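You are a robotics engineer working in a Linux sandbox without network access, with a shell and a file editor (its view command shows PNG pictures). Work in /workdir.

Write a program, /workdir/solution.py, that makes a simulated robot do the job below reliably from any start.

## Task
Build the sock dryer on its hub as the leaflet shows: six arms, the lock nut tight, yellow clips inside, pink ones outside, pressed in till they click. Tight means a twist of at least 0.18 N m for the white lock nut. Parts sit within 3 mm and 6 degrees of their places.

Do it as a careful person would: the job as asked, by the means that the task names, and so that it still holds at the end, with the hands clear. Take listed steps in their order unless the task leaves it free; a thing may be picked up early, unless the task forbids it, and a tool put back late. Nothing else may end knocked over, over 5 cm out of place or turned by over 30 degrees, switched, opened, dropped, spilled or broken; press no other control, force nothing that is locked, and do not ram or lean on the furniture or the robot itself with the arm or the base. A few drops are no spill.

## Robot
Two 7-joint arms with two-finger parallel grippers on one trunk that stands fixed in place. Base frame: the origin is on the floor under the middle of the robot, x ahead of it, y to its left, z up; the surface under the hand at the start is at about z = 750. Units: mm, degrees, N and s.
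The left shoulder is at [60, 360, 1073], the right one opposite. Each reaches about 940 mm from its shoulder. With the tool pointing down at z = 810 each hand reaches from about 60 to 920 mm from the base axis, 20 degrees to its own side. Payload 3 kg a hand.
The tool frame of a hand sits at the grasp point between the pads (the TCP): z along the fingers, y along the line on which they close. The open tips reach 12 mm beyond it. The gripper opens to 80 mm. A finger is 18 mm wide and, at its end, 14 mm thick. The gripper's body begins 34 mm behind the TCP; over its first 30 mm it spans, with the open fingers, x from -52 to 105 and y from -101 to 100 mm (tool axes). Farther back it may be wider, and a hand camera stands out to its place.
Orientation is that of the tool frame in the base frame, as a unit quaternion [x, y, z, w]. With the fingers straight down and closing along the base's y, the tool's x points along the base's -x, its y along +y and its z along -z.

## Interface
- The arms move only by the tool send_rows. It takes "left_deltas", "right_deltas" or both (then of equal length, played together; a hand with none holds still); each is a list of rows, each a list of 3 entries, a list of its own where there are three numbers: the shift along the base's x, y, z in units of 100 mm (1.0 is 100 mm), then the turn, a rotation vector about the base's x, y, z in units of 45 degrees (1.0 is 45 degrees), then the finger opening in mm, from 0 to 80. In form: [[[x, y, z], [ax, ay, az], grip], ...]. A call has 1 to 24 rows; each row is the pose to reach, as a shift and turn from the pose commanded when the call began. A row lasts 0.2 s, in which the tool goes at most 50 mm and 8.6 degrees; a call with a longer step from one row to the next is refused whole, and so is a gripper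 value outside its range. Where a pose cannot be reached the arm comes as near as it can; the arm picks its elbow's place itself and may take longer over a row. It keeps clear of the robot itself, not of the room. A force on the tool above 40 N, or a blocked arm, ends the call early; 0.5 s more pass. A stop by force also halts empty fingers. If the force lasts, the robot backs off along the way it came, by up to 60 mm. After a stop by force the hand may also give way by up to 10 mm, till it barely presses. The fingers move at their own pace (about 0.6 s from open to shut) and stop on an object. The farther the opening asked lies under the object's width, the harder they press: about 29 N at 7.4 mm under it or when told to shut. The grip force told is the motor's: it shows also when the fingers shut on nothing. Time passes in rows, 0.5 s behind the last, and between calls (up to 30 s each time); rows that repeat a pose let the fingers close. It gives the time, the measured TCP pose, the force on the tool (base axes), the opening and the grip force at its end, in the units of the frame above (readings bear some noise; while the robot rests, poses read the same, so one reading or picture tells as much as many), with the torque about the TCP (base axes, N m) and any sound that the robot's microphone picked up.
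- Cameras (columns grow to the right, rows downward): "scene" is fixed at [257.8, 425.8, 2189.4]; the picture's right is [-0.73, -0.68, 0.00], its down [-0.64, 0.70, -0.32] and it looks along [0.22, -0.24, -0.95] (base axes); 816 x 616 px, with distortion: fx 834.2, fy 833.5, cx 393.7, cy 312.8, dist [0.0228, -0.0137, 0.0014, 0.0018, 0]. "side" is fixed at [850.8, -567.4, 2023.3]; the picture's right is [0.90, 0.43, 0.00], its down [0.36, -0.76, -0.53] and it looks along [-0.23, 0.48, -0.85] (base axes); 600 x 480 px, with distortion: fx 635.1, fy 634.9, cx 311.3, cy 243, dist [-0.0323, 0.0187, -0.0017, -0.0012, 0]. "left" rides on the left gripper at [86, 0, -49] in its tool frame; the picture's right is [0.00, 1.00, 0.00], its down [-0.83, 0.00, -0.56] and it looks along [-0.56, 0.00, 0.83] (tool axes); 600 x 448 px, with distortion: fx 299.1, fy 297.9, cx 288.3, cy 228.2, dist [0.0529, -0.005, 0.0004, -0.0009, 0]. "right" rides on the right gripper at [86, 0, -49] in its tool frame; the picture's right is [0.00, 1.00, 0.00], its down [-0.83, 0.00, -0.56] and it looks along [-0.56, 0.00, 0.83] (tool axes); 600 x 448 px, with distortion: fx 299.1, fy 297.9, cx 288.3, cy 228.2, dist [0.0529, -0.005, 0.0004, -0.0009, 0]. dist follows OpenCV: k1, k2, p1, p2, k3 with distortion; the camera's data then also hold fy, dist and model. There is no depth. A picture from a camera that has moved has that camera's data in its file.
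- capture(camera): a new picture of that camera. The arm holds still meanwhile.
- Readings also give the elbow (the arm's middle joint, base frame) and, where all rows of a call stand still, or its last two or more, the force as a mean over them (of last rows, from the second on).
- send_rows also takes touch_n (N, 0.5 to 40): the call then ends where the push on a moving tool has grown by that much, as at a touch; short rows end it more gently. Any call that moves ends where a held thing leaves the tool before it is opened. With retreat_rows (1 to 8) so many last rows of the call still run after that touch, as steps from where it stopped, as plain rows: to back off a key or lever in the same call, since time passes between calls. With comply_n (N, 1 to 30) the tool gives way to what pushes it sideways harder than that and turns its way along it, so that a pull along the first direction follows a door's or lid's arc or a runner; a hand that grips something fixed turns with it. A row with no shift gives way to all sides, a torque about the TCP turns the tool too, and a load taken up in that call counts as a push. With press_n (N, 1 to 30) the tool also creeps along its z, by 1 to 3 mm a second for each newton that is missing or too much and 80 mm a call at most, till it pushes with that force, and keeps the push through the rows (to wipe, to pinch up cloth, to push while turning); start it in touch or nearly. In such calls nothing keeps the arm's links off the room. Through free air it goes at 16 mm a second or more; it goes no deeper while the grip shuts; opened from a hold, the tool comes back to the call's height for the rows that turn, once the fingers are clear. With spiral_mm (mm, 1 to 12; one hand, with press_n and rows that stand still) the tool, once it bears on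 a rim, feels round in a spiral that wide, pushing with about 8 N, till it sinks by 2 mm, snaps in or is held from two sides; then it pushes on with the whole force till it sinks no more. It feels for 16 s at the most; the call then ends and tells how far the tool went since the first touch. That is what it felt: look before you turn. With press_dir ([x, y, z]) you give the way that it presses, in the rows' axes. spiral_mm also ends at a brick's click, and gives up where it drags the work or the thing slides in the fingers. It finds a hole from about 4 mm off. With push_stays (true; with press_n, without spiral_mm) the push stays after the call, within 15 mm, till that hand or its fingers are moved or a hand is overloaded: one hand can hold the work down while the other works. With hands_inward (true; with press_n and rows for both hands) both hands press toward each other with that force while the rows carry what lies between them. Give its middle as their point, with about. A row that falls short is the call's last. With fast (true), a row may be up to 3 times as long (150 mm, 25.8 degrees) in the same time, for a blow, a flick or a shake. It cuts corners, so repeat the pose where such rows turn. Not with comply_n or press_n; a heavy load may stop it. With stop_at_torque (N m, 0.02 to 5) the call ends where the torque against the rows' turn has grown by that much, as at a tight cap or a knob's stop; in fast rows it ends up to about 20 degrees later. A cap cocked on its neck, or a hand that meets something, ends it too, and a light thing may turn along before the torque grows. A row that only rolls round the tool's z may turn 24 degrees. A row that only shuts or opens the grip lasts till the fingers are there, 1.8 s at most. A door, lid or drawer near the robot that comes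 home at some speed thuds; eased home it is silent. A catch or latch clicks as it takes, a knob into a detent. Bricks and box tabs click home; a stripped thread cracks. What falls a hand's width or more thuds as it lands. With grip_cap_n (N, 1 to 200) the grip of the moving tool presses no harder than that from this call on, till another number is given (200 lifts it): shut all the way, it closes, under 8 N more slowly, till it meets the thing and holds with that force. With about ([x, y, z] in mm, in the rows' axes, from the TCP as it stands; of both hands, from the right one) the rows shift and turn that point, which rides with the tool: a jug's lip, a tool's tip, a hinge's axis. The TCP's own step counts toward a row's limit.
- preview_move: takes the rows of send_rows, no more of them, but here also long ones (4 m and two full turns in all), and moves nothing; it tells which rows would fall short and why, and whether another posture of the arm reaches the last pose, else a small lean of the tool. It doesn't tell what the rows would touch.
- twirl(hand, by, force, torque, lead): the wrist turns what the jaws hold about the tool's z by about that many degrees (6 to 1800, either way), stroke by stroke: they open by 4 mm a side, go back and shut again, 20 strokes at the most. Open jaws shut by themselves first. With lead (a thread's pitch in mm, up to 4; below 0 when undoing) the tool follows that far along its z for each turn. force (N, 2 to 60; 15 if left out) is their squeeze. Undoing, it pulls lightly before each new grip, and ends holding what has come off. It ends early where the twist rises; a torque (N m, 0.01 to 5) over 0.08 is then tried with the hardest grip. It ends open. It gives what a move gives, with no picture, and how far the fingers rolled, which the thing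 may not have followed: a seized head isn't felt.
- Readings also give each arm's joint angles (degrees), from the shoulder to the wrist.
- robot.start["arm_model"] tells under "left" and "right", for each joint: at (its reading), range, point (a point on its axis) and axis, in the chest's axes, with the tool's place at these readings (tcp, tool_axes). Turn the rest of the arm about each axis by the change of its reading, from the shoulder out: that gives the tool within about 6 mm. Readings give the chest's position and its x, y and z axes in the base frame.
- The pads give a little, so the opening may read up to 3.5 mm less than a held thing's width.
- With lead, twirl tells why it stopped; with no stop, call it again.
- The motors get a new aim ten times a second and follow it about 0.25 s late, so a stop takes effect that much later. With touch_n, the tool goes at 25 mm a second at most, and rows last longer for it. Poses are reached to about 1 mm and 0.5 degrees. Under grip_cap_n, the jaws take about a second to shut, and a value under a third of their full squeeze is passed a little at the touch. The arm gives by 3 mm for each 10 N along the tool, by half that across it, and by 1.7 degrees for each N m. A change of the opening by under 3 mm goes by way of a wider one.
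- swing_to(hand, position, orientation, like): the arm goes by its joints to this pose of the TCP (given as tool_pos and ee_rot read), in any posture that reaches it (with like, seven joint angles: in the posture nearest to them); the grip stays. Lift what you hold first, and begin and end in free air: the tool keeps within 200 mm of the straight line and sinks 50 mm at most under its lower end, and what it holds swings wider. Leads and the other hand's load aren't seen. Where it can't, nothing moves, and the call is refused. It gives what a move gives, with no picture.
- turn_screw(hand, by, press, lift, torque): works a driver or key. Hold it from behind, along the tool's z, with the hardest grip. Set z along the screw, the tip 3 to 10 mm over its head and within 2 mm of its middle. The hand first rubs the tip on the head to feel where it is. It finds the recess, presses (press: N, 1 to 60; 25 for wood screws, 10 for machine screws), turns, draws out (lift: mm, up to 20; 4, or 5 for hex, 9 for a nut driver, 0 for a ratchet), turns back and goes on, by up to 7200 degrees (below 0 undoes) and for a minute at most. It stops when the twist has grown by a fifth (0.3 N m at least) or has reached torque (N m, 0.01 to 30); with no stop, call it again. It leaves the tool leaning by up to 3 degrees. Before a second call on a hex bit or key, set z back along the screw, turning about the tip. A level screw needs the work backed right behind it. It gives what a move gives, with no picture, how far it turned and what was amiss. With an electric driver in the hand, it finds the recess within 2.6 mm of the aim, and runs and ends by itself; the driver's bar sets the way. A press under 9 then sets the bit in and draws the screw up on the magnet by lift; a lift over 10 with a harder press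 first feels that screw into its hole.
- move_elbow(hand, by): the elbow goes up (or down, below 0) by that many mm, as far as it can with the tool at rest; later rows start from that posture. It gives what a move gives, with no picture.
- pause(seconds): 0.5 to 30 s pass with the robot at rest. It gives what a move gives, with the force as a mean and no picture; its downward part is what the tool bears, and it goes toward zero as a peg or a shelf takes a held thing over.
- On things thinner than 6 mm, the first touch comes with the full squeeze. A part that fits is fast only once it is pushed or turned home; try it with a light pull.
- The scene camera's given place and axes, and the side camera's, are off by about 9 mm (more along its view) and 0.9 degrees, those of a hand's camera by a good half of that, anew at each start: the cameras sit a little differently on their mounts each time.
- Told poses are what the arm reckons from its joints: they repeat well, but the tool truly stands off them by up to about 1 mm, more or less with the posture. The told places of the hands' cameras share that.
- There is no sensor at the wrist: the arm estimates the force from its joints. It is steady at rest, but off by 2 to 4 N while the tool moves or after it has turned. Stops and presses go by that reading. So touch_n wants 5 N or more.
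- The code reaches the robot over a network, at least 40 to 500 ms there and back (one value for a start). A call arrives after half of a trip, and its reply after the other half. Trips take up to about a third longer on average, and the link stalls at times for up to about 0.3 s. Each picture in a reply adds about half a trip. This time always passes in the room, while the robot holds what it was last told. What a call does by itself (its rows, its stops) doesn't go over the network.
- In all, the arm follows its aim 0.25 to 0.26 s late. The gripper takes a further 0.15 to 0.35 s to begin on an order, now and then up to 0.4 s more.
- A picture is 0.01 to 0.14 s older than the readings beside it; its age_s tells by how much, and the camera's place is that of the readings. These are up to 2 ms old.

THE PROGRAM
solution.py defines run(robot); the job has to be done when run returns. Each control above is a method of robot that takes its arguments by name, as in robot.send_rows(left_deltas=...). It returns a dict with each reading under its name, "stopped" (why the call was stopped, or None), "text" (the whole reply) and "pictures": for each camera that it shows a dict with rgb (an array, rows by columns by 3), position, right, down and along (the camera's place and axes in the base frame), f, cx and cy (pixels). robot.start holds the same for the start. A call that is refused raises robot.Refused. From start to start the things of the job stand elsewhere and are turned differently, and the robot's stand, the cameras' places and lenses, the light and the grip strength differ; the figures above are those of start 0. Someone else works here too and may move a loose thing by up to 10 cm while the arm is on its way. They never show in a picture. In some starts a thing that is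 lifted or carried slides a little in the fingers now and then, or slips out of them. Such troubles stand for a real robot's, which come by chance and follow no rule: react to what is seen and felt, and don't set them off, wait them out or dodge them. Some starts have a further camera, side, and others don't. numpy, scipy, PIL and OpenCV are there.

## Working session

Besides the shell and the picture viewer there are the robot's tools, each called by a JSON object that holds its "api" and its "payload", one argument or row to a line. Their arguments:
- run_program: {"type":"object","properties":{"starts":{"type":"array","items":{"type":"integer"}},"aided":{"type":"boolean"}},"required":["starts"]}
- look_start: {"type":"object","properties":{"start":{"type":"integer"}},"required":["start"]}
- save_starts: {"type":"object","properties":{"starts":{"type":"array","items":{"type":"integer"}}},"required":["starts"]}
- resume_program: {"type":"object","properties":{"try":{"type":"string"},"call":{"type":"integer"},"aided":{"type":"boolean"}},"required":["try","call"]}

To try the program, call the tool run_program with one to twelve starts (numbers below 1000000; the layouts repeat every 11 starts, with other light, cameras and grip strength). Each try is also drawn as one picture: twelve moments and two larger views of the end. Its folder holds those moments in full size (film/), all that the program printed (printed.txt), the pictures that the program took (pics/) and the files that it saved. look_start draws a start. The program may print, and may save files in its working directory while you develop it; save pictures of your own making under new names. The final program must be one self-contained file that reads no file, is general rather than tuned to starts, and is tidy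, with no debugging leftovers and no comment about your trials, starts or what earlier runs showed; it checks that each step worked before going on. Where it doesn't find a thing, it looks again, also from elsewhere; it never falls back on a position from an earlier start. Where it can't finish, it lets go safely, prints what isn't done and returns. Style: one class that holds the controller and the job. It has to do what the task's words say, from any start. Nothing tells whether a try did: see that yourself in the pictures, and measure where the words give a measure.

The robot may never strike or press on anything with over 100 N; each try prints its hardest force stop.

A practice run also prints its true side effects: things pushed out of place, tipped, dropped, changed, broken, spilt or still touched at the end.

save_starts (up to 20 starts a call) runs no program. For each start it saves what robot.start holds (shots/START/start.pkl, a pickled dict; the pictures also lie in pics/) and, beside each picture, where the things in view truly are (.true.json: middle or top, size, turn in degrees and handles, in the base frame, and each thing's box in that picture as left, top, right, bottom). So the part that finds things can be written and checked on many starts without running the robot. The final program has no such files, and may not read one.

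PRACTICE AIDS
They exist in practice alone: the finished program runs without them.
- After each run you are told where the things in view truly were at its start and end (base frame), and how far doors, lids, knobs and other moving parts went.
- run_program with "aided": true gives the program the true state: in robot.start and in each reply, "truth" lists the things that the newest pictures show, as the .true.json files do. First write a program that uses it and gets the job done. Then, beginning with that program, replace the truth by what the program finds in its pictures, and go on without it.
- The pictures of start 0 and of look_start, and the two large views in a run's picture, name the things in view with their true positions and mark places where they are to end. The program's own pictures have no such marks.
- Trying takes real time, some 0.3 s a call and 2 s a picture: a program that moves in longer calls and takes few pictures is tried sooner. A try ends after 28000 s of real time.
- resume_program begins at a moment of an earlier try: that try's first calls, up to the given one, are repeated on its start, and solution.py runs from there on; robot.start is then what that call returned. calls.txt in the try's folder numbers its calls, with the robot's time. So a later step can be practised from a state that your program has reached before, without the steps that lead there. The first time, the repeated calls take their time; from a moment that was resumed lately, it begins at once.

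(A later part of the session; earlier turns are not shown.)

```bash
cd /workdir && sed -n 1,400p src/e_job.py
```

```text
# ---------------------------------------------------------------- the controller and the job

class SockDryerJob:
    """Drives the two hands, keeps track of the parts and builds the dryer.

    A step that does not work out raises RuntimeError; the job then frees the hands and plans anew."""

    def __init__(self, robot):
        self.robot, self.reading, self.heard = robot, robot.start, ""
        self.jig = self.hub = self.leaflet = None
        self.hands, self.parts, self.leads, self.mishaps = [], [], [], []
        self.rack_holes, self.bare_spots = [], []
        self.seats, self.stage, self.corrections = make_seats(), KINDS["arm"], 0
        self.surveyed = self.tight = False
        for name, side in HANDS.items():
            hand = SimpleNamespace(name=name, chain=make_chain(robot.start, name), grip=80.0, load=None, casts=[],
                                   rest=shift(270, 460 * side, FREE_Z + 160) @ DOWN, parked=False, idle=np.zeros(3),
                                   offset=np.zeros(3), bias=np.zeros(3), mount=np.eye(4), calibrated=False, stuck=False)
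            hand.aim = self.tool(hand)
            hand.camera = inverse(hand.aim) @ make_shot(robot.start["pictures"][name]).told
            self.hands.append(hand)

    # ------------------------------------------------------------ moving

    def call(self, control, **arguments):
        try:
            self.reading = getattr(self.robot, control)(**arguments)
        except self.robot.Refused as refusal:
            raise RuntimeError(f"{control} was refused: {refusal}") from refusal
        self.heard += str(self.reading.get("heard", ""))

    def tool(self, hand):
        pose = shift(*self.reading[hand.name + "_tool_pos"] + hand.offset)
        pose[:3, :3] = Rotation.from_quat(self.reading[hand.name + "_ee_rot"]).as_matrix()
        return pose

    def force(self, hand):
        return np.array(self.reading[hand.name + "_ft_force"])

    def opening(self, hand):
        return self.reading[hand.name + "_opening"]

    def joints(self, hand):
        return np.array(self.reading[hand.name + "_joint angles"])

    def move(self, hand, *steps, pace=45.0, **options):
        """Plays steps, each a pose to go straight to or an opening. Tells whether it got to the end."""
        rows, pose, grip = [], hand.aim, hand.grip
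        for step in steps:
            if np.ndim(step):
                rows += [(between(pose, step, share), grip) for share in shares(*gap(pose, step), pace)]
                pose = step
            else:
                grip = float(step)
                rows.append((pose, grip))
        for first in range(0, len(rows), 24):
            deltas = [[((pose - hand.aim)[:3, 3] / 100).tolist(), (to_vector(pose @ inverse(hand.aim))[3:] / 45).tolist(),
                       grip] for pose, grip in rows[first:first + 24]]
            self.call("send_rows", **{hand.name + "_deltas": deltas}, **options)
            hand.aim, hand.grip = rows[first:first + 24][-1]
            if self.reading["stopped"] or "out of reach" in self.reading["text"]:
                self.take_stock(hand)
                return False
        return True

    def set_fingers(self, hand, opening):
        """Opens or shuts the fingers, which may begin late, and waits for them."""
        for _ in range(4):
            squeezing = self.reading[hand.name + "_finger_force"] > 15
            if abs(self.opening(hand) - opening) > 2 and not (squeezing and opening == 0):
                self.move(hand, opening)

    def take_stock(self, hand):
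        """Takes the hand as it now stands for the start of the next rows."""
        hand.aim = self.tool(hand)
        squeezing = self.reading[hand.name + "_finger_force"] > 5
        hand.grip = 0.0 if squeezing else float(np.clip(self.opening(hand), 0, 80))

    def travel(self, hand, target, grip=None):
        """Goes to a pose by the lowest way that is clear, the other hand out of the way unless it holds a part."""
        if target is not hand.rest:
            self.park(*(other for other in self.hands if other is not hand and not other.load))
        nearby = np.all(np.array(gap(hand.aim, target)) < (60, 30))
        if self.tangled(hand) and not nearby:
            self.untangle(hand)
        hand.parked, hand.grip = False, hand.grip if grip is None else float(grip)
        goal = self.joints(hand) if nearby else postures(hand.chain, [target], 0)[0][0]
        cloud, width = self.obstacles(), max(hand.grip, self.opening(hand))
        for height in np.arange(min(hand.aim[2, 3], target[2, 3], FREE_Z), FREE_Z + 20, 15):
            start, end = (shift(z=max(height - pose[2, 3], 0)) @ pose for pose in (hand.aim, target))
            path = route(hand.chain, start, end, self.joints(hand), goal)
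            if self.leaflet is None or all(self.room(pose, width, cloud, hand.load) > 16 for pose in path):
                break
        path = [hand.aim] + path[int(height <= hand.aim[2, 3]):] + [target]
        arrived = self.move(hand, *path[1:])
        self.check_load(hand)
        if not arrived and max(gap(hand.aim, target)) > 3:
            reason = self.reading["stopped"] or "out of reach"
            self.mishaps.append((hand.name, target))
            passed = path[:max(1, np.argmin([sum(gap(hand.aim, pose)) for pose in path]))]
            self.move(hand, *passed[:-4:-1])
            hand.stuck = reason == "out of reach"
            raise RuntimeError(f"the {hand.name} hand did not get through: {reason}")
        self.raise_elbow(hand)

    def tangled(self, hand):
        """Whether the arm has got stuck, or its elbow or wrist has flipped out of the posture that plans take."""
        joints = self.joints(hand)
        return hand.stuck or abs(joints[2]) > 100 or abs(joints[4]) > 150 or joints[5] < 0

    def untangle(self, hand):
        """Goes straight up, and from there by the joints to the rest pose."""
        self.log("untangle", hand.name, self.joints(hand))  #DEV
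        self.move(hand, within_reach(hand.chain, shift(z=max(FREE_Z + 60 - hand.aim[2, 3], 0)) @ hand.aim))
        hand.stuck = False
        if hand.aim[2, 3] > FREE_Z - 40:
            with suppress(RuntimeError):
                self.call("swing_to", hand=hand.name, position=(hand.rest[:3, 3] - hand.offset).tolist(),
                          orientation=Rotation.from_matrix(hand.rest[:3, :3]).as_quat().tolist(),
                          like=postures(hand.chain, [hand.rest], 0)[0][0].tolist())
            self.take_stock(hand)
        self.log("  now", self.joints(hand), hand.aim[:3, 3])  #DEV

    def raise_elbow(self, hand):
        """Undoes the sideways drift of the elbow, which the plans take to be up."""
        joints = np.vstack([postures(hand.chain, [hand.aim], 0)[0], self.joints(hand)])
        best, elbow = forward(hand.chain, joints)[2][:, 3]
        if np.linalg.norm(best - elbow) > 120 and best[2] > elbow[2] + 30 and not self.tangled(hand):
            self.log("elbow", hand.name, joints.round().tolist(), best - elbow)  #DEV
            self.call("move_elbow", hand=hand.name, by=float(best[2] - elbow[2]))

    def park(self, *hands):
        for hand in hands:
            if not hand.parked:
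                self.travel(hand, hand.rest)
                if self.tangled(hand):
                    self.untangle(hand)
                hand.parked = True

    def check_load(self, hand):
        """Notices from the fingers that what they held is gone."""
        part = hand.load
        if part and self.opening(hand) < part.grasp.site.width - 8:
            hand.load = None
            self.forget(part, (part.pose + hand.aim)[:3, 3] / 2, hand.aim[:3, 3])
            raise RuntimeError(f"the {part.kind.name} slipped out of the {hand.name} hand")

    # ------------------------------------------------------------ keeping clear

    def obstacles(self, *but):
        """Points all over the stand, the leaflet, the parts and the tops of the racks."""
        clouds, left_out = [np.zeros((1, 3))], {id(part) for part in but}
        if self.leaflet is not None:
            clouds += [apply(self.jig, JIG.cloud), apply(self.jig, LEGS.cloud), apply(self.leaflet, LEAFLET.cloud)]
        parts = [part for part in self.parts if id(part) not in left_out and part.hold is None]
        clouds += [apply(part.pose, part.kind.shape.cloud) for part in parts]
        holes = self.rack_holes + [part.pose for part in parts if racked(part)]
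        return np.vstack(clouds + [apply(pose, patch(20, 0, 8)) for pose in holes])

    def headroom(self, points):
        """How far each point lies off the bench, the stand's top and the leaflet."""
        x, y, z = np.moveaxis(apply(inverse(self.jig), points), -1, 0)
        out, faces = np.hypot(x, y) - JIG_RADIUS, LEAFLET.planes[0]
        leaflet = (apply(inverse(self.leaflet), points) @ faces[:, :3].T + faces[:, 3]).max(-1)
        return np.min([z + JIG_HEIGHT, np.max([out, z, -JIG_THICKNESS - z], 0), leaflet - 5], 0)

    def room(self, pose, opening, cloud, load=None):
        """How near the hand at this pose, or its load, comes to anything; 30 stands for far."""
        least = 30.0
        bodies = [(pose, hand_boxes(opening))] + ([(pose @ load.hold, load.kind.shape.boxes)] if load else [])
        for frame, boxes in bodies:
            local = (cloud - frame[:3, 3]) @ frame[:3, :3]
            near = np.all((local > boxes.min((0, 1)) - 20) & (local < boxes.max((0, 1)) + 20), 1)
            over = self.headroom(apply(frame, box_points(boxes))).min(1)
            if frame is pose:
                over[:6] += 8  # fingertips are meant to come close to what a part lies on
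            least = min(least, box_distance(local[near], boxes), over.min())
        return least

    def effort(self, hand, poses, ways, openings, cloud, spare=1.0):
        """What it costs to come in to each pose along its way (infinite if it cannot be done), and the joints."""
        joints, reached = postures(hand.chain, poses, spare)
        centres = limb_centres(hand.chain, joints)
        limbs = np.minimum(cKDTree(cloud).query(centres, distance_upper_bound=100)[0], self.headroom(centres)).min(1)
        other = self.hands[hand is self.hands[0]]
        ends = np.concatenate([centres[:, :1], np.array(poses)[:, None, :3, 3]], 1)
        apart = np.min([np.linalg.norm((ends - point)[..., :2], axis=2).min(1)
                        for point in (other.rest[:3, 3], other.chain.points[0])], 0)
        costs = (0.4 * np.maximum(65 - joints[:, 3], 0) + 0.3 * np.maximum(np.abs(joints[:, 4]) - 50, 0)
                 + 0.3 * np.maximum(np.abs(joints[:, 6] + 35) - 100, 0) + np.maximum(LIMB_RADIUS + 15 - limbs, 0)
                 + 0.2 * np.maximum(400 - apart, 0))
        costs[~reached | (limbs < LIMB_RADIUS) | (apart < 310)] = np.inf
        for name, pose in self.mishaps:
            unlike = np.abs(np.array(poses) - pose) * [1, 1, 1, 0.01]
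            costs += 45 * (name == hand.name) * (unlike.max((1, 2)) < 0.15)
        for k in np.flatnonzero(np.isfinite(costs)):
            offsets = list(np.linspace(np.zeros(3), ways[k], 1 + int(np.linalg.norm(ways[k]) / 12)))
            offsets += [ways[k] + (0, 0, up) for up in (18, 36, 54) if poses[k][2, 3] + up < self.jig[2, 3] + 20]
            room = 30.0
            while offsets and room >= 2 * spare:
                room = min(room, self.room(shift(*offsets.pop(0)) @ poses[k], openings[k], cloud))
            costs[k] += 4 * max(8 - room, 0) if room >= 2 * spare else np.inf
        return costs, joints

    # ------------------------------------------------------------ looking

    def snap(self, hand):
        """A picture from the hand at rest in free air; its camera's pose also tells the tool's best."""
        shot = make_shot(self.robot.capture(camera=hand.name)["pictures"][hand.name])
        self.place_shot(hand, shot)
        on_wood = False
        if hand.calibrated:
            hand.aim = shot.tool
            shot.stand, shot.leaflet = shadow(shot, STAND, self.jig), shadow(shot, LEAFLET, self.leaflet)
            on_wood = cv2.erode(shot.stand, np.ones((9, 9), np.uint8)) > 0
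        hand.casts.append(colour_cast(shot))
        add_masks(shot, [np.median(each[np.isfinite(each)]) if np.isfinite(each).any() else 0.0
                         for each in np.transpose(hand.casts)], on_wood)
        fingers = SimpleNamespace(solids=box_points(hand_boxes(self.opening(hand) + 4)[:6]))
        shot.hidden = shot.fingers = silhouette(shot, fingers, shot.tool, 2 if hand.calibrated else 25)
        return shot

    @staticmethod
    def place_shot(hand, shot):
        told = shift(*hand.offset - hand.bias) @ shot.told
        shot.pose, shot.tool = told @ hand.mount, told @ inverse(hand.camera)

    def views(self, hand, point, distance, pitches=(-20, 0, 15), rolls=(0,)):
        """Costs, joints and tool poses of the views of a point that the hand can take, the best first."""
        ahead = shift(*-apply(hand.camera, (0, 0, distance)))
        leans = list(product(range(0, 360, 30), pitches, rolls))
        poses = [shift(*point) @ turn("z", yaw) @ DOWN @ turn("y", pitch) @ turn("x", roll) @ ahead
                 for yaw, pitch, roll in leans]
        cloud = self.obstacles()
        costs, joints = self.effort(hand, poses, np.zeros((len(poses), 3)), [80] * len(poses), cloud)
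        costs += 0.1 * np.abs(joints - self.joints(hand))[:, 6] + 0.3 * np.abs(leans)[:, 1:].sum(1) + 10 * hand.parked
        return [(costs[k], joints[k], poses[k]) for k in np.argsort(costs)
                if np.isfinite(costs[k]) and self.room(poses[k], 80, cloud) > 20]

    # ------------------------------------------------------------ finding the hub

    def find_jig(self):
        """Looks from high up at the likeliest places of the round stand till one shows the hub."""
        shots = []
        for picture in self.robot.start["pictures"].values():
            shot = make_shot(picture)
            add_masks(shot, np.nan_to_num(colour_cast(shot)))
            shots.append(shot)
        places = stand_places(shots) + list(box((650, 450), (0, 250, -250), [TABLE_Z + JIG_HEIGHT]))
        for place in places:
            hand = self.hands[int(place[1] > 0)]
            for _ in range(2):
                facing = turn("z", bearing(place - hand.chain.points[0]) / 2)
                pose = shift(*place[:2], FREE_Z) @ facing @ shift(-70) @ DOWN
                self.travel(hand, within_reach(hand.chain, pose), 80)
                shot = self.snap(hand)
                nearer = stand_places([shot])
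                jig = find_hub(shot, nearer[0] if nearer else place, 60)
                if jig is not None:
                    self.jig = shift(*jig[:2, 3], TABLE_Z + JIG_HEIGHT) @ turn("z", bearing(jig[:, 0]))
                    shot.pose = self.jig @ inverse(jig) @ shot.pose
                    self.leaflet = find_leaflet([shot, shot] + shots, self.jig)
                    return hand
                if not nearer:
                    break
                place = nearer[0]
        raise RuntimeError("the hub was not found")

    def calibrate(self, hand):
        """Views the hub from several sides to find both it and how the camera truly sits on the hand."""
        views = [view for view in self.views(hand, apply(self.jig, (0, 0, 10)), 195, (-22, 0, 20), (-18, 0, 18))
                 if abs(view[1][6] + 30) < 105]
        chosen = views[:1]
        while 0 < len(chosen) < 4:
            chosen.append(max(views, key=lambda view: min(
                gap(view[2], other[2])[1] + 2 * angle_between(view[2][:3, 2], other[2][:3, 2]) for other in chosen)))
        shots, tools, found = [], [], []
        for _, _, pose in sorted(chosen, key=lambda view: view[1][6]):
            self.travel(hand, pose, 80)
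            shot = self.snap(hand)
            jig = find_hub(shot, self.jig[:3, 3], 25)
            if jig is not None:
                jig = jig @ turn("z", 60 * round((bearing(self.jig[:, 0]) - bearing(jig[:, 0])) / 60))
                shots.append(shot)
                tools.append(self.tool(hand))
                found.append(match_edges(shot, JIG, jig, 2))
        if len(shots) < 3:
            raise RuntimeError(f"the {hand.name} camera does not see the hub well")
        hand.camera, hand.bias = told_mount(tools, [shot.told for shot in shots])
        hand.mount, jig = true_mount(found, shift(*-hand.bias), self.jig)
        if not any(other.calibrated for other in self.hands):
            self.jig = self.hub = shift(z=self.jig[2, 3] - jig[2, 3]) @ jig
        hand.offset, hand.calibrated = (self.jig - jig)[:3, 3], True
        self.log("calibrated", hand.name, len(shots), to_vector(hand.camera), hand.bias, to_vector(hand.mount), to_vector(jig), hand.offset)  #DEV
        for shot in shots:
            self.place_shot(hand, shot)
        return shots

    # ------------------------------------------------------------ finding the parts

    def loose(self, kind=None):
        return [part for part in self.parts
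                if part.seat is None and part.hold is None and (kind is None or part.kind is kind)]

    def missing(self, kind):
        return kind.count - sum(part.kind is kind for part in self.parts)

    def add(self, kind, pose, seen_from, astray=False):
        """Lists a part. One that turns up after the survey is doubted till it has been examined."""
        self.parts.append(SimpleNamespace(kind=kind, pose=pose, seat=None, hold=None, seen_from=seen_from,
                                          astray=astray, doubted=self.surveyed and not astray))

    def forget(self, part, *places):
        """Takes a part off the list and notes where to look for it."""
        self.parts = [other for other in self.parts if other is not part]
        if part.seat:
            part.seat.part = None
        self.leads += [np.r_[place[:2], self.floor(place)] for place in (*places, apply(part.pose, part.kind.middle))]

    def floor(self, point):
        on_stand = np.linalg.norm(point[:2] - self.jig[:2, 3]) < JIG_RADIUS and point[2] > self.jig[2, 3] - 5
        return TABLE_Z + JIG_HEIGHT * on_stand

    def cover(self, shot, shape, pose, but=None):
        """Marks in a picture what stands in front of a shape at this pose."""
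        eye, points = shot.pose[:3, 3], apply(pose, shape.cloud)
        shot.hidden = shot.fingers | (shot.stand if points[:, 2].mean() < self.jig[2, 3] else 0)
        things = [(part.kind.shape, part.pose) for part in self.parts if part is not but]
        for other, place in things + ([] if shape is HUB else [(HUB, self.hub)]):
            if np.linalg.norm(np.cross(place[:3, 3] - eye, unit(points - eye)), axis=1).min() < 70:
                local = apply(inverse(place), eye), apply(inverse(place), points)
                depths = [entry(faces, *local) for faces in other.planes]
                front = [corners for corners, depth in zip(other.solids, depths)
                         if (depth < 0.99).sum() > 0.5 * np.isfinite(depth).sum()]
                if front:
                    shot.hidden = shot.hidden | silhouette(shot, SimpleNamespace(solids=front), place, 2)

    def notice(self, shot, target=None):
        """Brings the list of loose parts in line with a picture; the target has to pass a stricter check."""
        eye = shot.pose[:3, 3]
        for part in sorted(self.loose(), key=lambda part: np.linalg.norm(part.pose[:3, 3] - eye)):
            kind, middle = part.kind, apply(part.pose, part.kind.middle)
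            distance = np.linalg.norm(middle - eye)
            if distance > SIGHT or angle_between(middle - eye, shot.pose[:3, 2]) > 50:
                continue
            self.cover(shot, kind.shape, part.pose, part)
            in_view, coloured, _ = coverage(shot, kind.shape, part.pose, kind.colour)
            nearer = part is target or distance < 1.15 * part.seen_from
            if in_view < 0.6 or (coloured > 0.75 and not nearer):
                continue
            guesses = [part.pose] if part.astray else [part.pose @ turn("z", yaw) for yaw in kind.yaws]
            pose, score = refit([shot], kind, guesses, FLAT)
            if score < 0.55 or gap(pose, part.pose)[0] > 5: self.log("   again", kind.name, to_vector(pose).round(), "score", score, "view", in_view, "col", coloured, "d", round(distance), "moved", np.array(gap(pose, part.pose)))  #DEV
            strict = part is target and not (part.astray and coloured > 0.85)
            if score > 0.5:
                part.pose, part.seen_from = pose, distance
            elif strict or coloured < 0.4 or (nearer and score < 0.35 and not part.astray):
                self.forget(part)
        for kind in KINDS.values():
            if self.missing(kind):
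                self.discover(shot, kind)

    def unexplained(self, shot, kind, but=None):
        """The pixels in a kind's colour that no known thing accounts for."""
        known = shot.fingers | (shot.leaflet > shot.stand)
        if kind.colour == "white":
            known |= silhouette(shot, HUB, self.hub, 3)
        for part in self.parts:
            if part.kind is kind and part is not but:
                known |= silhouette(shot, kind.shape, part.pose, 3)
        return (shot.masks[kind.colour] > known).astype(np.uint8)

    def discover(self, shot, kind):
        """Adds the parts of a kind that the picture shows upright on the bench or in a rack."""
        unexplained = self.unexplained(shot, kind)

        def fresh(pose, share):
            middle = apply(pose, kind.middle)
            if (angle_between(shot.pose[:3, 3] - middle, (0, 0, 1)) > 62
                    or cv2.mean(unexplained, silhouette(shot, kind.shape, pose))[0] < 0.6 * share
                    or any(np.linalg.norm(apply(part.pose, part.kind.middle) - middle) < 14 for part in self.parts)):
                return False
            self.cover(shot, kind.shape, pose)
            return self.missing(kind) and coverage(shot, kind.shape, pose, kind.colour)[0] > share

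        def accept(pose, score):
            if fresh(pose, 0.65):
                distance = np.linalg.norm(pose[:3, 3] - shot.pose[:3, 3])
                self.add(kind, pose, distance)
                unexplained[silhouette(shot, kind.shape, pose, 1) > 0] = 0
                self.log("   found", kind.name, to_vector(pose).round(), "score", score, "d", round(distance))  #DEV

        doubtful = []
        shot.hidden = shot.fingers | shot.stand | shot.leaflet
        for guesses in list(guess_poses(shot, kind, unexplained & (1 - shot.hidden))):
            if fresh(guesses[0], 0.5):
                pose, score = refit([shot], kind, guesses, FLAT)
                if score > 0.7:
```

```bash
cd /workdir && sed -n 400,760p src/e_job.py
```

```text
                if score > 0.7:
                    accept(pose, score)
                elif score > 0.58:
                    doubtful.append((pose, score))
        for pose, score in sorted(doubtful, key=lambda find: -find[1]):
            accept(pose, score)

    def sightings(self, shot, kind):
        """Places on the bench or the stand where an unexplained patch has the colour and size of a part."""
        mask = cv2.morphologyEx(self.unexplained(shot, kind), cv2.MORPH_OPEN, np.ones((4, 4), np.uint8))
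        _, labels, stats, centres = cv2.connectedComponentsWithStats(mask)
        for label in 1 + np.argsort(-stats[1:, 4]):
            floor = TABLE_Z + JIG_HEIGHT * (shot.stand[labels == label].mean() > 0.5)
            point = ground(shot, [centres[label]], floor + 12)[0]
            distance = np.linalg.norm(point - shot.pose[:3, 3])
            if distance < SIGHT and 130 < stats[label, 4] * (distance / shot.focal[0]) ** 2 < 7000:
                near, far = (cv2.dilate(np.uint8(labels == label), np.ones((size, size), np.uint8)) for size in (9, 21))
                if cv2.mean(shot.masks["mat"] + shot.masks["wood"], far - near)[0] > 0.35:
                    yield point

    def examine(self, kind, point, known=None):
        """Views a spot from three sides. Returns the pose of the part there, however it lies, or None."""
        shots, evidence = [], []
        while len(shots) < 3 and (shot := self.look(point, (190, 260), shots)):
            self.cover(shot, kind.shape, shift(*point) @ kind.lies[1] @ shift(*np.negative(kind.middle)), known)
            ruled_out = (shot.masks[kind.colour] + shot.hidden == 0).astype(np.float32)
            signs = cv2.dilate(self.unexplained(shot, kind, known) - ruled_out, np.ones((5, 5), np.uint8))
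            evidence.append(cv2.GaussianBlur(signs, (0, 0), 3))
            shots.append(shot)
        best = 0.5, None
        for guess in guess_lies(shots, evidence, kind, point) if len(shots) > 1 else ():
            for shot in shots:
                self.cover(shot, kind.shape, guess, known)
            pose, score = refit(shots, kind, [guess], LOOSE, coarse=(20, 12, 8, 4))
            if score > best[0]:
                best = score, pose
        self.log("EXAMINED", kind.name, point.round(), None if best[1] is None else to_vector(best[1]), "score", best[0])  #DEV
        return best[1]

    def look(self, point, distances=(340,), earlier=()):
        """A picture of a point from a side not yet tried, with nothing large in the way; or None."""
        out = point[:2] - self.jig[:2, 3]
        by_stand = point - np.r_[unit(out) * max(np.linalg.norm(out) - JIG_RADIUS - 8, 0), -8]

        def drawback(hand, pose):
            eye = (pose @ hand.camera)[:3, 3]
            screens = [blocked(shape, apply(inverse(frame), eye), apply(inverse(frame), [end]), reach)[0]
                       for shape, frame, end, reach in ((STAND, self.jig, point if earlier else by_stand, 1.0),
                                                        (LEAFLET, self.leaflet, point, 0.8))]
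            alike = [max(55 - angle_between(eye - point, shot.pose[:3, 3] - point), 0) for shot in earlier]
            return 300 * sum(screens) + 2 * sum(alike) + 0.3 * np.linalg.norm(eye - point)

        views = [(cost + drawback(hand, pose), hand, pose) for hand, distance in product(self.hands, distances)
                 if hand.calibrated for cost, _, pose in self.views(hand, point, distance)]
        if not views:
            return None
        _, hand, pose = min(views, key=lambda view: view[0])
        self.mishaps.append((hand.name, pose))
        self.travel(hand, pose, 80)
        return self.snap(hand)

    def around(self, radius, angles):
        return [self.jig[:3, 3] + apply(turn("z", angle), (radius, 0, -JIG_HEIGHT)) for angle in angles]

    def search(self):
        """Looks about till every part is known: where one was lost, then all round the stand."""
        places = self.leads + self.around(270, (-155, -110, -65, -20, 20, 65, 110, 155)) + [self.jig[:3, 3]]
        places += self.around(470, (125, 95, 65, -65, -95, -125)) * self.surveyed
        visited, examined = [], []
        for place in places:
            if not any(self.missing(kind) for kind in KINDS.values()):
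                break
            if any(np.linalg.norm(place - other) < 80 for other in visited) or not (shot := self.look(place)):
                continue
            visited.append(place)
            self.log("look", place.round(), [self.missing(kind) for kind in KINDS.values()])  #DEV
            self.notice(shot)
            for kind in KINDS.values():
                for point in self.sightings(shot, kind) if self.surveyed else ():
                    if self.missing(kind) and all(np.linalg.norm(point - other) > 35 for other in examined):
                        examined.append(point)
                        if (pose := self.examine(kind, point)) is not None:
                            self.add(kind, pose, 0, astray=True)
        self.leads = []

    # ------------------------------------------------------------ planning

    def way_out(self, part, grasp, others):
        """Shifts that take a gripped part off its support, out from under the stand's edge and up; or None."""
        kind, held = part.kind, grasp.pose @ grasp.hold
        others = others[others[:, 2] > support(part) + 2]
        if grasp.twist and box_distance(apply(inverse(held), others), kind.shape.boxes) < (-3 if part.astray else 2):
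            return None
        rise = np.array([0, 0, 4.0 + PEG_LENGTH * (support(part) > TABLE_Z + 5)])
        points = (apply(held, kind.shape.cloud) - self.jig[:3, 3]) * [1, 1, 0]

        def under(offset):
            return (held[2, 3] < self.jig[2, 3] - JIG_THICKNESS
                    and np.linalg.norm((points + offset)[:, :2], axis=1).min() < JIG_RADIUS + 6)

        if not under(rise) and not under(grasp.way):
            return [rise, grasp.way]
        load = SimpleNamespace(kind=kind, hold=grasp.hold)
        for angle in (0, 25, -25, 50, -50, 75, -75):
            steps = np.outer(np.arange(5, 160, 5), apply(turn("z", angle), unit(points.mean(0))))
            aside = next((step for step in steps if not under(step) and not under(step + grasp.way)), None)
            if aside is not None and all(
                    self.room(shift(*offset) @ grasp.pose, grasp.site.width, others, carried) > 0.5 for offset, carried
                    in ((rise + aside / 2, None), (rise + aside, load), (grasp.way + aside, None))):
                return [rise, rise + aside, grasp.way + aside]
        return None

    def picks(self, part, choice, seating=True):
        """The grasps of a part that a hand can make, each with its hand and cost, the cheapest first."""
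        options = [grasp for grasp in grasps(part.kind, part.pose, support(part), choice)
                   if grasp.seats or not seating]
        others = self.obstacles(part)
        cloud, picks = np.vstack([others, apply(part.pose, part.kind.shape.cloud)]), []
        for hand in self.hands if options else []:
            poses, ways, openings = zip(*[(each.pose, each.way, each.opening) for each in options])
            for cost, angles, grasp in zip(*self.effort(hand, poses, ways, openings, cloud, choice.spare), options):
                out = self.way_out(part, grasp, others) if np.isfinite(cost) else None
                if out:
                    picks.append(SimpleNamespace(hand=hand, part=part, grasp=grasp, wrist=angles[6], out=out,
                                                 cost=cost + grasp.cost + 8 * hand.parked + 20 * (len(out) - 2)))
        return sorted(picks, key=lambda pick: pick.cost)

    def carries(self, picks, goals, spare=1.0):
        """Every way to bring a part from one of its picks to one of the goals, the cheapest first."""
        plans, cloud = [], self.obstacles(*(pick.part for pick in picks))
        for hand in self.hands:
            options, index, poses, openings, spots = [], {}, [], [], []
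            for pick, goal in product([pick for pick in picks if pick.hand is hand], goals):
                for yaw in goal.kind.alike:
                    pose = goal.pose @ turn("z", yaw) @ inverse(pick.grasp.hold)
                    if pose[2, 2] < -0.6:
                        number = index.setdefault(tuple((pose * [25, 25, 25, 0.5]).round().ravel()), len(poses))
                        options.append((pick, goal, yaw, number))
                        if number == len(poses):
                            poses.append(pose)
                            openings.append(pick.grasp.site.width + 12)
                            spots.append(goal.pose[:3, 3])
            if poses:
                ways = np.tile([0, 0, 30.0], (len(poses), 1))
                costs, joints = self.effort(hand, poses, ways, openings, cloud, spare)
                eyes = (shift(z=goals[0].kind.hover) @ poses @ hand.camera)[:, :3, 3]
                sight = cKDTree(cloud).query(np.linspace(spots, eyes, 24)[8:], distance_upper_bound=9)[0].min(0)
                costs += 25 * (sight < 5)
                plans += [SimpleNamespace(pick=pick, goal=goal, yaw=yaw, effort=costs[number] + pick.grasp.cost,
                                          cost=pick.cost + costs[number] + goal.cost
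                                          + 0.03 * abs(joints[number, 6] - pick.wrist))
                          for pick, goal, yaw, number in options if np.isfinite(costs[number])]
        return sorted(plans, key=lambda plan: plan.cost)

    def rests(self, kind, seats):
        """Free places where a part can be set down, to be gripped anew and mounted from there."""
        if kind.stands:
            poses = self.rack_holes
        else:
            poses = [self.jig @ turn("z", angle) @ shift(120) @ turn("z", yaw)
                     for angle, yaw in product(range(30, 360, 60), kind.yaws)]
        others = np.vstack([apply(part.pose, part.kind.shape.cloud) for part in self.parts])
        for pose in poses:
            if box_distance(apply(inverse(pose), others), kind.shape.boxes) > 6:
                onward = self.carries(self.picks(SimpleNamespace(kind=kind, pose=pose), PLAIN), seats)
                if onward:
                    yield SimpleNamespace(kind=kind, pose=pose, final=False, cost=onward[0].cost + DETOUR)

    def plan(self, kind, parts, choice=USUAL):
        """Which of these parts to move next: straight to a seat, the hardest seat first, or else to a rest."""
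        seats, table = self.open_seats(kind), []
        for part in parts:
            direct = self.carries(self.picks(part, PLAIN), seats)
            if not direct or direct[0].cost > DETOUR / 2:
                direct = self.carries(self.picks(part, choice)[:40], seats, choice.spare) or direct
            table.append([next((plan for plan in direct if plan.goal is seat), None) for seat in seats])
        pairs = zip(*linear_sum_assignment([[plan.cost if plan else 400 for plan in row] for row in table]))
        plans = [table[row][column] for row, column in pairs if table[row][column]]
        easy = [plan for plan in plans if plan.cost < 1.5 * DETOUR]
        if easy:
            return min(easy, key=lambda plan: plan.cost - 2 * plan.effort)
        rests = list(self.rests(kind, seats))
        for part in parts:
            plans += self.carries(self.picks(part, choice, seating=False)[:30], rests, choice.spare)[:1]
        if plans:
            return min(plans, key=lambda plan: plan.cost)
        return None

    def meetings(self, giver):
        """The picks by which the other hand can take over a load, each with the part's pose at the meeting."""
        part, taker, cloud = giver.load, self.hands[giver is self.hands[0]], self.obstacles()
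        leans = np.array([MEETING @ turn("z", yaw) @ turn("x", roll) @ turn("y", pitch)
                          for yaw, roll, pitch in product((-25, 0, 25), (-20, 0, 20), range(0, 360, 20))])
        options = takeovers(part.kind, part.hold, part.grasp.site.width)
        for grasp in sorted(options, key=lambda grasp: grasp.cost)[:10]:
            tools = inverse(part.hold), grasp.pose
            facing, across = np.eye(4), HANDS[giver.name] * unit((tools[1] - tools[0])[:3, 2])
            facing[:3, :3] = np.linalg.svd([across])[2][[1, 1, 2]]
            facing[:2, :3] = np.cross(across, facing[2, :3]), across
            poses, costs = leans @ facing @ shift(*-grasp.pose[:3, 3]), grasp.cost + 2 * DETOUR
            for hand, tool in zip((giver, taker), poses @ np.array(tools)[:, None]):
                effort, joints = self.effort(hand, tool, np.zeros((len(tool), 3)), [50] * len(tool), cloud)
                costs = costs + effort + 40 * (1 + tool[:, 2, 2]) ** 2
            best = np.argmin(costs)
            if np.isfinite(costs[best]):
                yield SimpleNamespace(hand=taker, part=part, grasp=grasp, wrist=joints[best, 6], cost=costs[best],
                                      meeting=poses[best])

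    def shoves(self, part):
        """Pushes that bring a part to where it can be gripped: cost, hand, first and last tool pose, the part's pose."""
        kind, before = part.kind, part.pose
        others, cloud = self.obstacles(part), self.obstacles()
        for touch, direction, tools in pushes(kind, before, support(part)):
            starts, ways, shut = shift(*-6 * direction) @ tools, -40 * tools[:, :3, 2], np.zeros(len(tools))
            firsts = [self.effort(hand, starts, ways, shut, cloud, TIGHT.spare)[0] for hand in self.hands]
            for length in (30, 60, 100) if np.isfinite(firsts).any() else ():
                after, ends = pushed(kind, before, touch, length * direction), shift(*length * direction) @ tools
                if box_distance(apply(inverse(after), others), kind.shape.boxes) < 5:
                    continue
                part.pose = after
                onward = self.picks(part, USUAL, seating=False)
                part.pose = before
                for hand, first in zip(self.hands, firsts) if onward else ():
                    for k in np.argsort(first)[:min(np.isfinite(first).sum(), 25)]:
                        last = self.effort(hand, [ends[k]] * 2, [ways[k], -length * direction], shut, others, TIGHT.spare)
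                        yield first[k] + last[0].max() + onward[0].cost + length / 3, hand, starts[k], ends[k], after

    def seat_pose(self, seat):
        pose = (seat.base.part.pose if seat.base else self.hub) @ seat.local
        return swung(pose, -NUT_DRAG) if seat.kind is KINDS["arm"] else pose

    def open_seats(self, kind):
        seats = [seat for seat in self.seats if seat.kind is kind and not seat.part]
        for seat in seats:
            seat.pose = self.seat_pose(seat)
        return seats

    # ------------------------------------------------------------ watching the work

    def see_hub(self, shot):
        """Follows the hub, which has some play in its stand."""
        self.cover(shot, HUB, self.hub)
        in_view = coverage(shot, HUB, self.hub, "white")[0]
        pose, agreement = max((fit([shot], HUB, self.hub @ turn("z", yaw), self.hub, SNUG) for yaw in (-1, 0, 1)),
                              key=lambda found: found[1])
        self.log("  hub", to_vector(inverse(self.jig) @ pose)[[0, 1, 5]], "score", agreement, "view", in_view)  #DEV
        if in_view > 0.2 and agreement > 0.65 and max(gap(pose, self.jig)) < 3.5:
            self.hub = pose

    def see_mounted(self, shot, seat):
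        """Follows a mounted arm with its clips, or a mounted clip; notices if it is gone."""
        part, kind = seat.part, seat.kind
        self.cover(shot, kind.shape, part.pose, part)
        if seat.base:
            pose, score = refit([shot], kind, [part.pose], SNUG, coarse=(5,))
        else:
            guesses = [swung(self.hub @ seat.local, angle) for angle in (0, -2, 2)] + [part.pose]
            pose, score = refit([shot], kind, guesses, SNUG, guesses[0] @ shift(PIN_RADIUS - ARM_RADIUS), coarse=())
        in_view, coloured, _ = coverage(shot, kind.shape, pose, kind.colour)
        self.log("  seen", kind.name, to_vector(inverse(self.hub @ seat.local if not seat.base else self.seat_pose(seat)) @ pose)[[0, 1, 2, 5]], "score", score, "view", in_view, "col", coloured)  #DEV
        if in_view > 0.6 and coloured < (0.15 if seat.base else 0.4):
            self.forget(part)
            raise RuntimeError(f"the {kind.name} does not sit in its place")
        if in_view > 0.15 and score > 0.5:
            for other in self.seats:
                if other.base is seat and other.part:
                    other.part.pose = pose @ inverse(part.pose) @ other.part.pose
            part.pose = pose

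    def see_nut(self, shot, nut):
        """Finds how high the nut is on the stud. Tells whether it is seen there."""
        self.cover(shot, NUT, nut.pose, nut)
        guesses = [self.hub @ shift(z=z) for z in np.arange(ARM_TOP, STUD_TOP + 1, 1.5)]
        pose, agreement = max((fit([shot], NUT, guess, guess, (0.5, 0.5, 3, 1, 1, 0.01)) for guess in guesses),
                              key=lambda found: found[1])
        self.log("  nut", to_vector(inverse(self.hub) @ pose), "score", agreement)  #DEV
        if agreement > 0.5:
            nut.pose = pose
        return agreement > 0.5

    def see_loose(self, hand, part, planned):
        """Checks a loose part from close by; returns a tool pose planned for it, moved along with it."""
        kind, before = part.kind, part.pose
        self.notice(self.snap(hand), part)
        part.pose = min((part.pose @ turn("z", yaw) for yaw in kind.alike), key=lambda pose: gap(pose, before)[1])
        if kind is KINDS["nut"]:
            part.pose[:3, :3] = before[:3, :3]
        pose = part.pose @ inverse(before) @ planned
        self.log("  hover", to_vector(inverse(planned) @ pose), "d", part.seen_from, "known", any(other is part for other in self.parts))  #DEV
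        if not any(other is part for other in self.parts) or np.any(np.array(gap(pose, planned)) > (6, 10)):
            raise RuntimeError(f"the {kind.name} is not where it was seen")
        return pose

    def see_load(self, hand, shot):
        """Finds how the part truly sits between the fingers."""
        part, frame = hand.load, shot.tool @ PAD
        kind, held = part.kind, inverse(PAD) @ part.hold
        self.cover(shot, kind.shape, frame @ held, part)
        spread = (2, 0.3, 2, 0.3, 4, 8 if part.grasp.site.play else 0.3)
        slides = [shift(z=-6), shift(z=6), shift(-6), shift(6), turn("y", -10), turn("y", 10)]
        slides += [turn("z", angle) for angle in (-12, 12) if part.grasp.site.play]

        def judge(pose, coarse=()):
            pose, score = refit([shot], kind, [pose], spread, frame, coarse)
            return score - coverage(shot, kind.shape, pose, kind.colour)[2], score, pose

        merit, score, pose = judge(frame @ held)
        first = merit  #DEV
        if score < 0.8:
            rough = max((judge(frame @ slide @ held, (16, 8, 4)) for slide in slides), key=lambda found: found[0])[2]
            foot = shift(*(rough - frame)[:3, 3]) @ frame
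            polished = [judge(foot @ turn("y", angle) @ inverse(foot) @ rough) for angle in (-4, 0, 4)]
            merit, score, pose = max([(merit + 0.04, score, pose)] + polished, key=lambda found: found[0])
        self.log("  load", to_vector(inverse(frame) @ pose @ inverse(held)), "score", score, "merit", first, merit)  #DEV
        if score > 0.45:
            part.hold = inverse(shot.tool) @ pose
        part.pose = shot.tool @ part.hold

    def see_goal(self, shot, goal):
        """Where the picture shows a goal: a seat moves with the hub or the arm that it is on."""
        if not goal.final:
            return goal.pose
        if goal.base:
            self.see_mounted(shot, goal.base)
        else:
            self.see_hub(shot)
        return self.seat_pose(goal)

    def inspect(self):
        """Looks the work over from above, and notices any part that has left its seat."""
        views = [(cost, hand, pose) for hand in self.hands
                 for cost, _, pose in self.views(hand, apply(self.jig, (0, 0, ARM_TOP)), 290, (20, 30))]
        if not views:
            raise RuntimeError("the work cannot be seen from above")
        _, hand, pose = min(views, key=lambda view: view[0])
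        self.travel(hand, pose, 80)
        shot = self.snap(hand)
        self.see_hub(shot)
        self.hub = self.hub @ turn("z", slot_yaw(shot, self.hub @ shift(z=ARM_TOP), (34, 36, 38, 40)))
        self.log("  yaw", to_vector(inverse(self.jig) @ self.hub)[5])  #DEV
        for seat in self.seats:
            if seat.part and seat.kind is not KINDS["nut"]:
                self.see_mounted(shot, seat)

    def crooked(self):
        """The seats whose arms have swung aside on their pins, the worst first."""
        def stray(seat):
            return abs(apply(inverse(self.hub @ seat.local) @ seat.part.pose, (HOLE_AT["pink"], 0, 0))[1])

        return sorted((seat for seat in self.seats if seat.kind is KINDS["arm"] and stray(seat) > STRAY),
                      key=stray, reverse=True)

    # ------------------------------------------------------------ handling the parts

    def grip(self, hand, grasp, pose, touch=9):
        """Comes in by touch to the pose of a grasp and shuts the fingers."""
        if not self.move(hand, pose @ shift(z=-24), pose, pose, 0, pace=10, touch_n=touch + grasp.twist / 5):
            self.withdraw(hand, grasp, pose, "the fingers met something on their way in")
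        self.set_fingers(hand, 0)
        self.log("  grip", self.opening(hand), self.reading[hand.name + "_finger_force"], self.force(hand), to_vector(inverse(pose) @ self.tool(hand)))  #DEV
```

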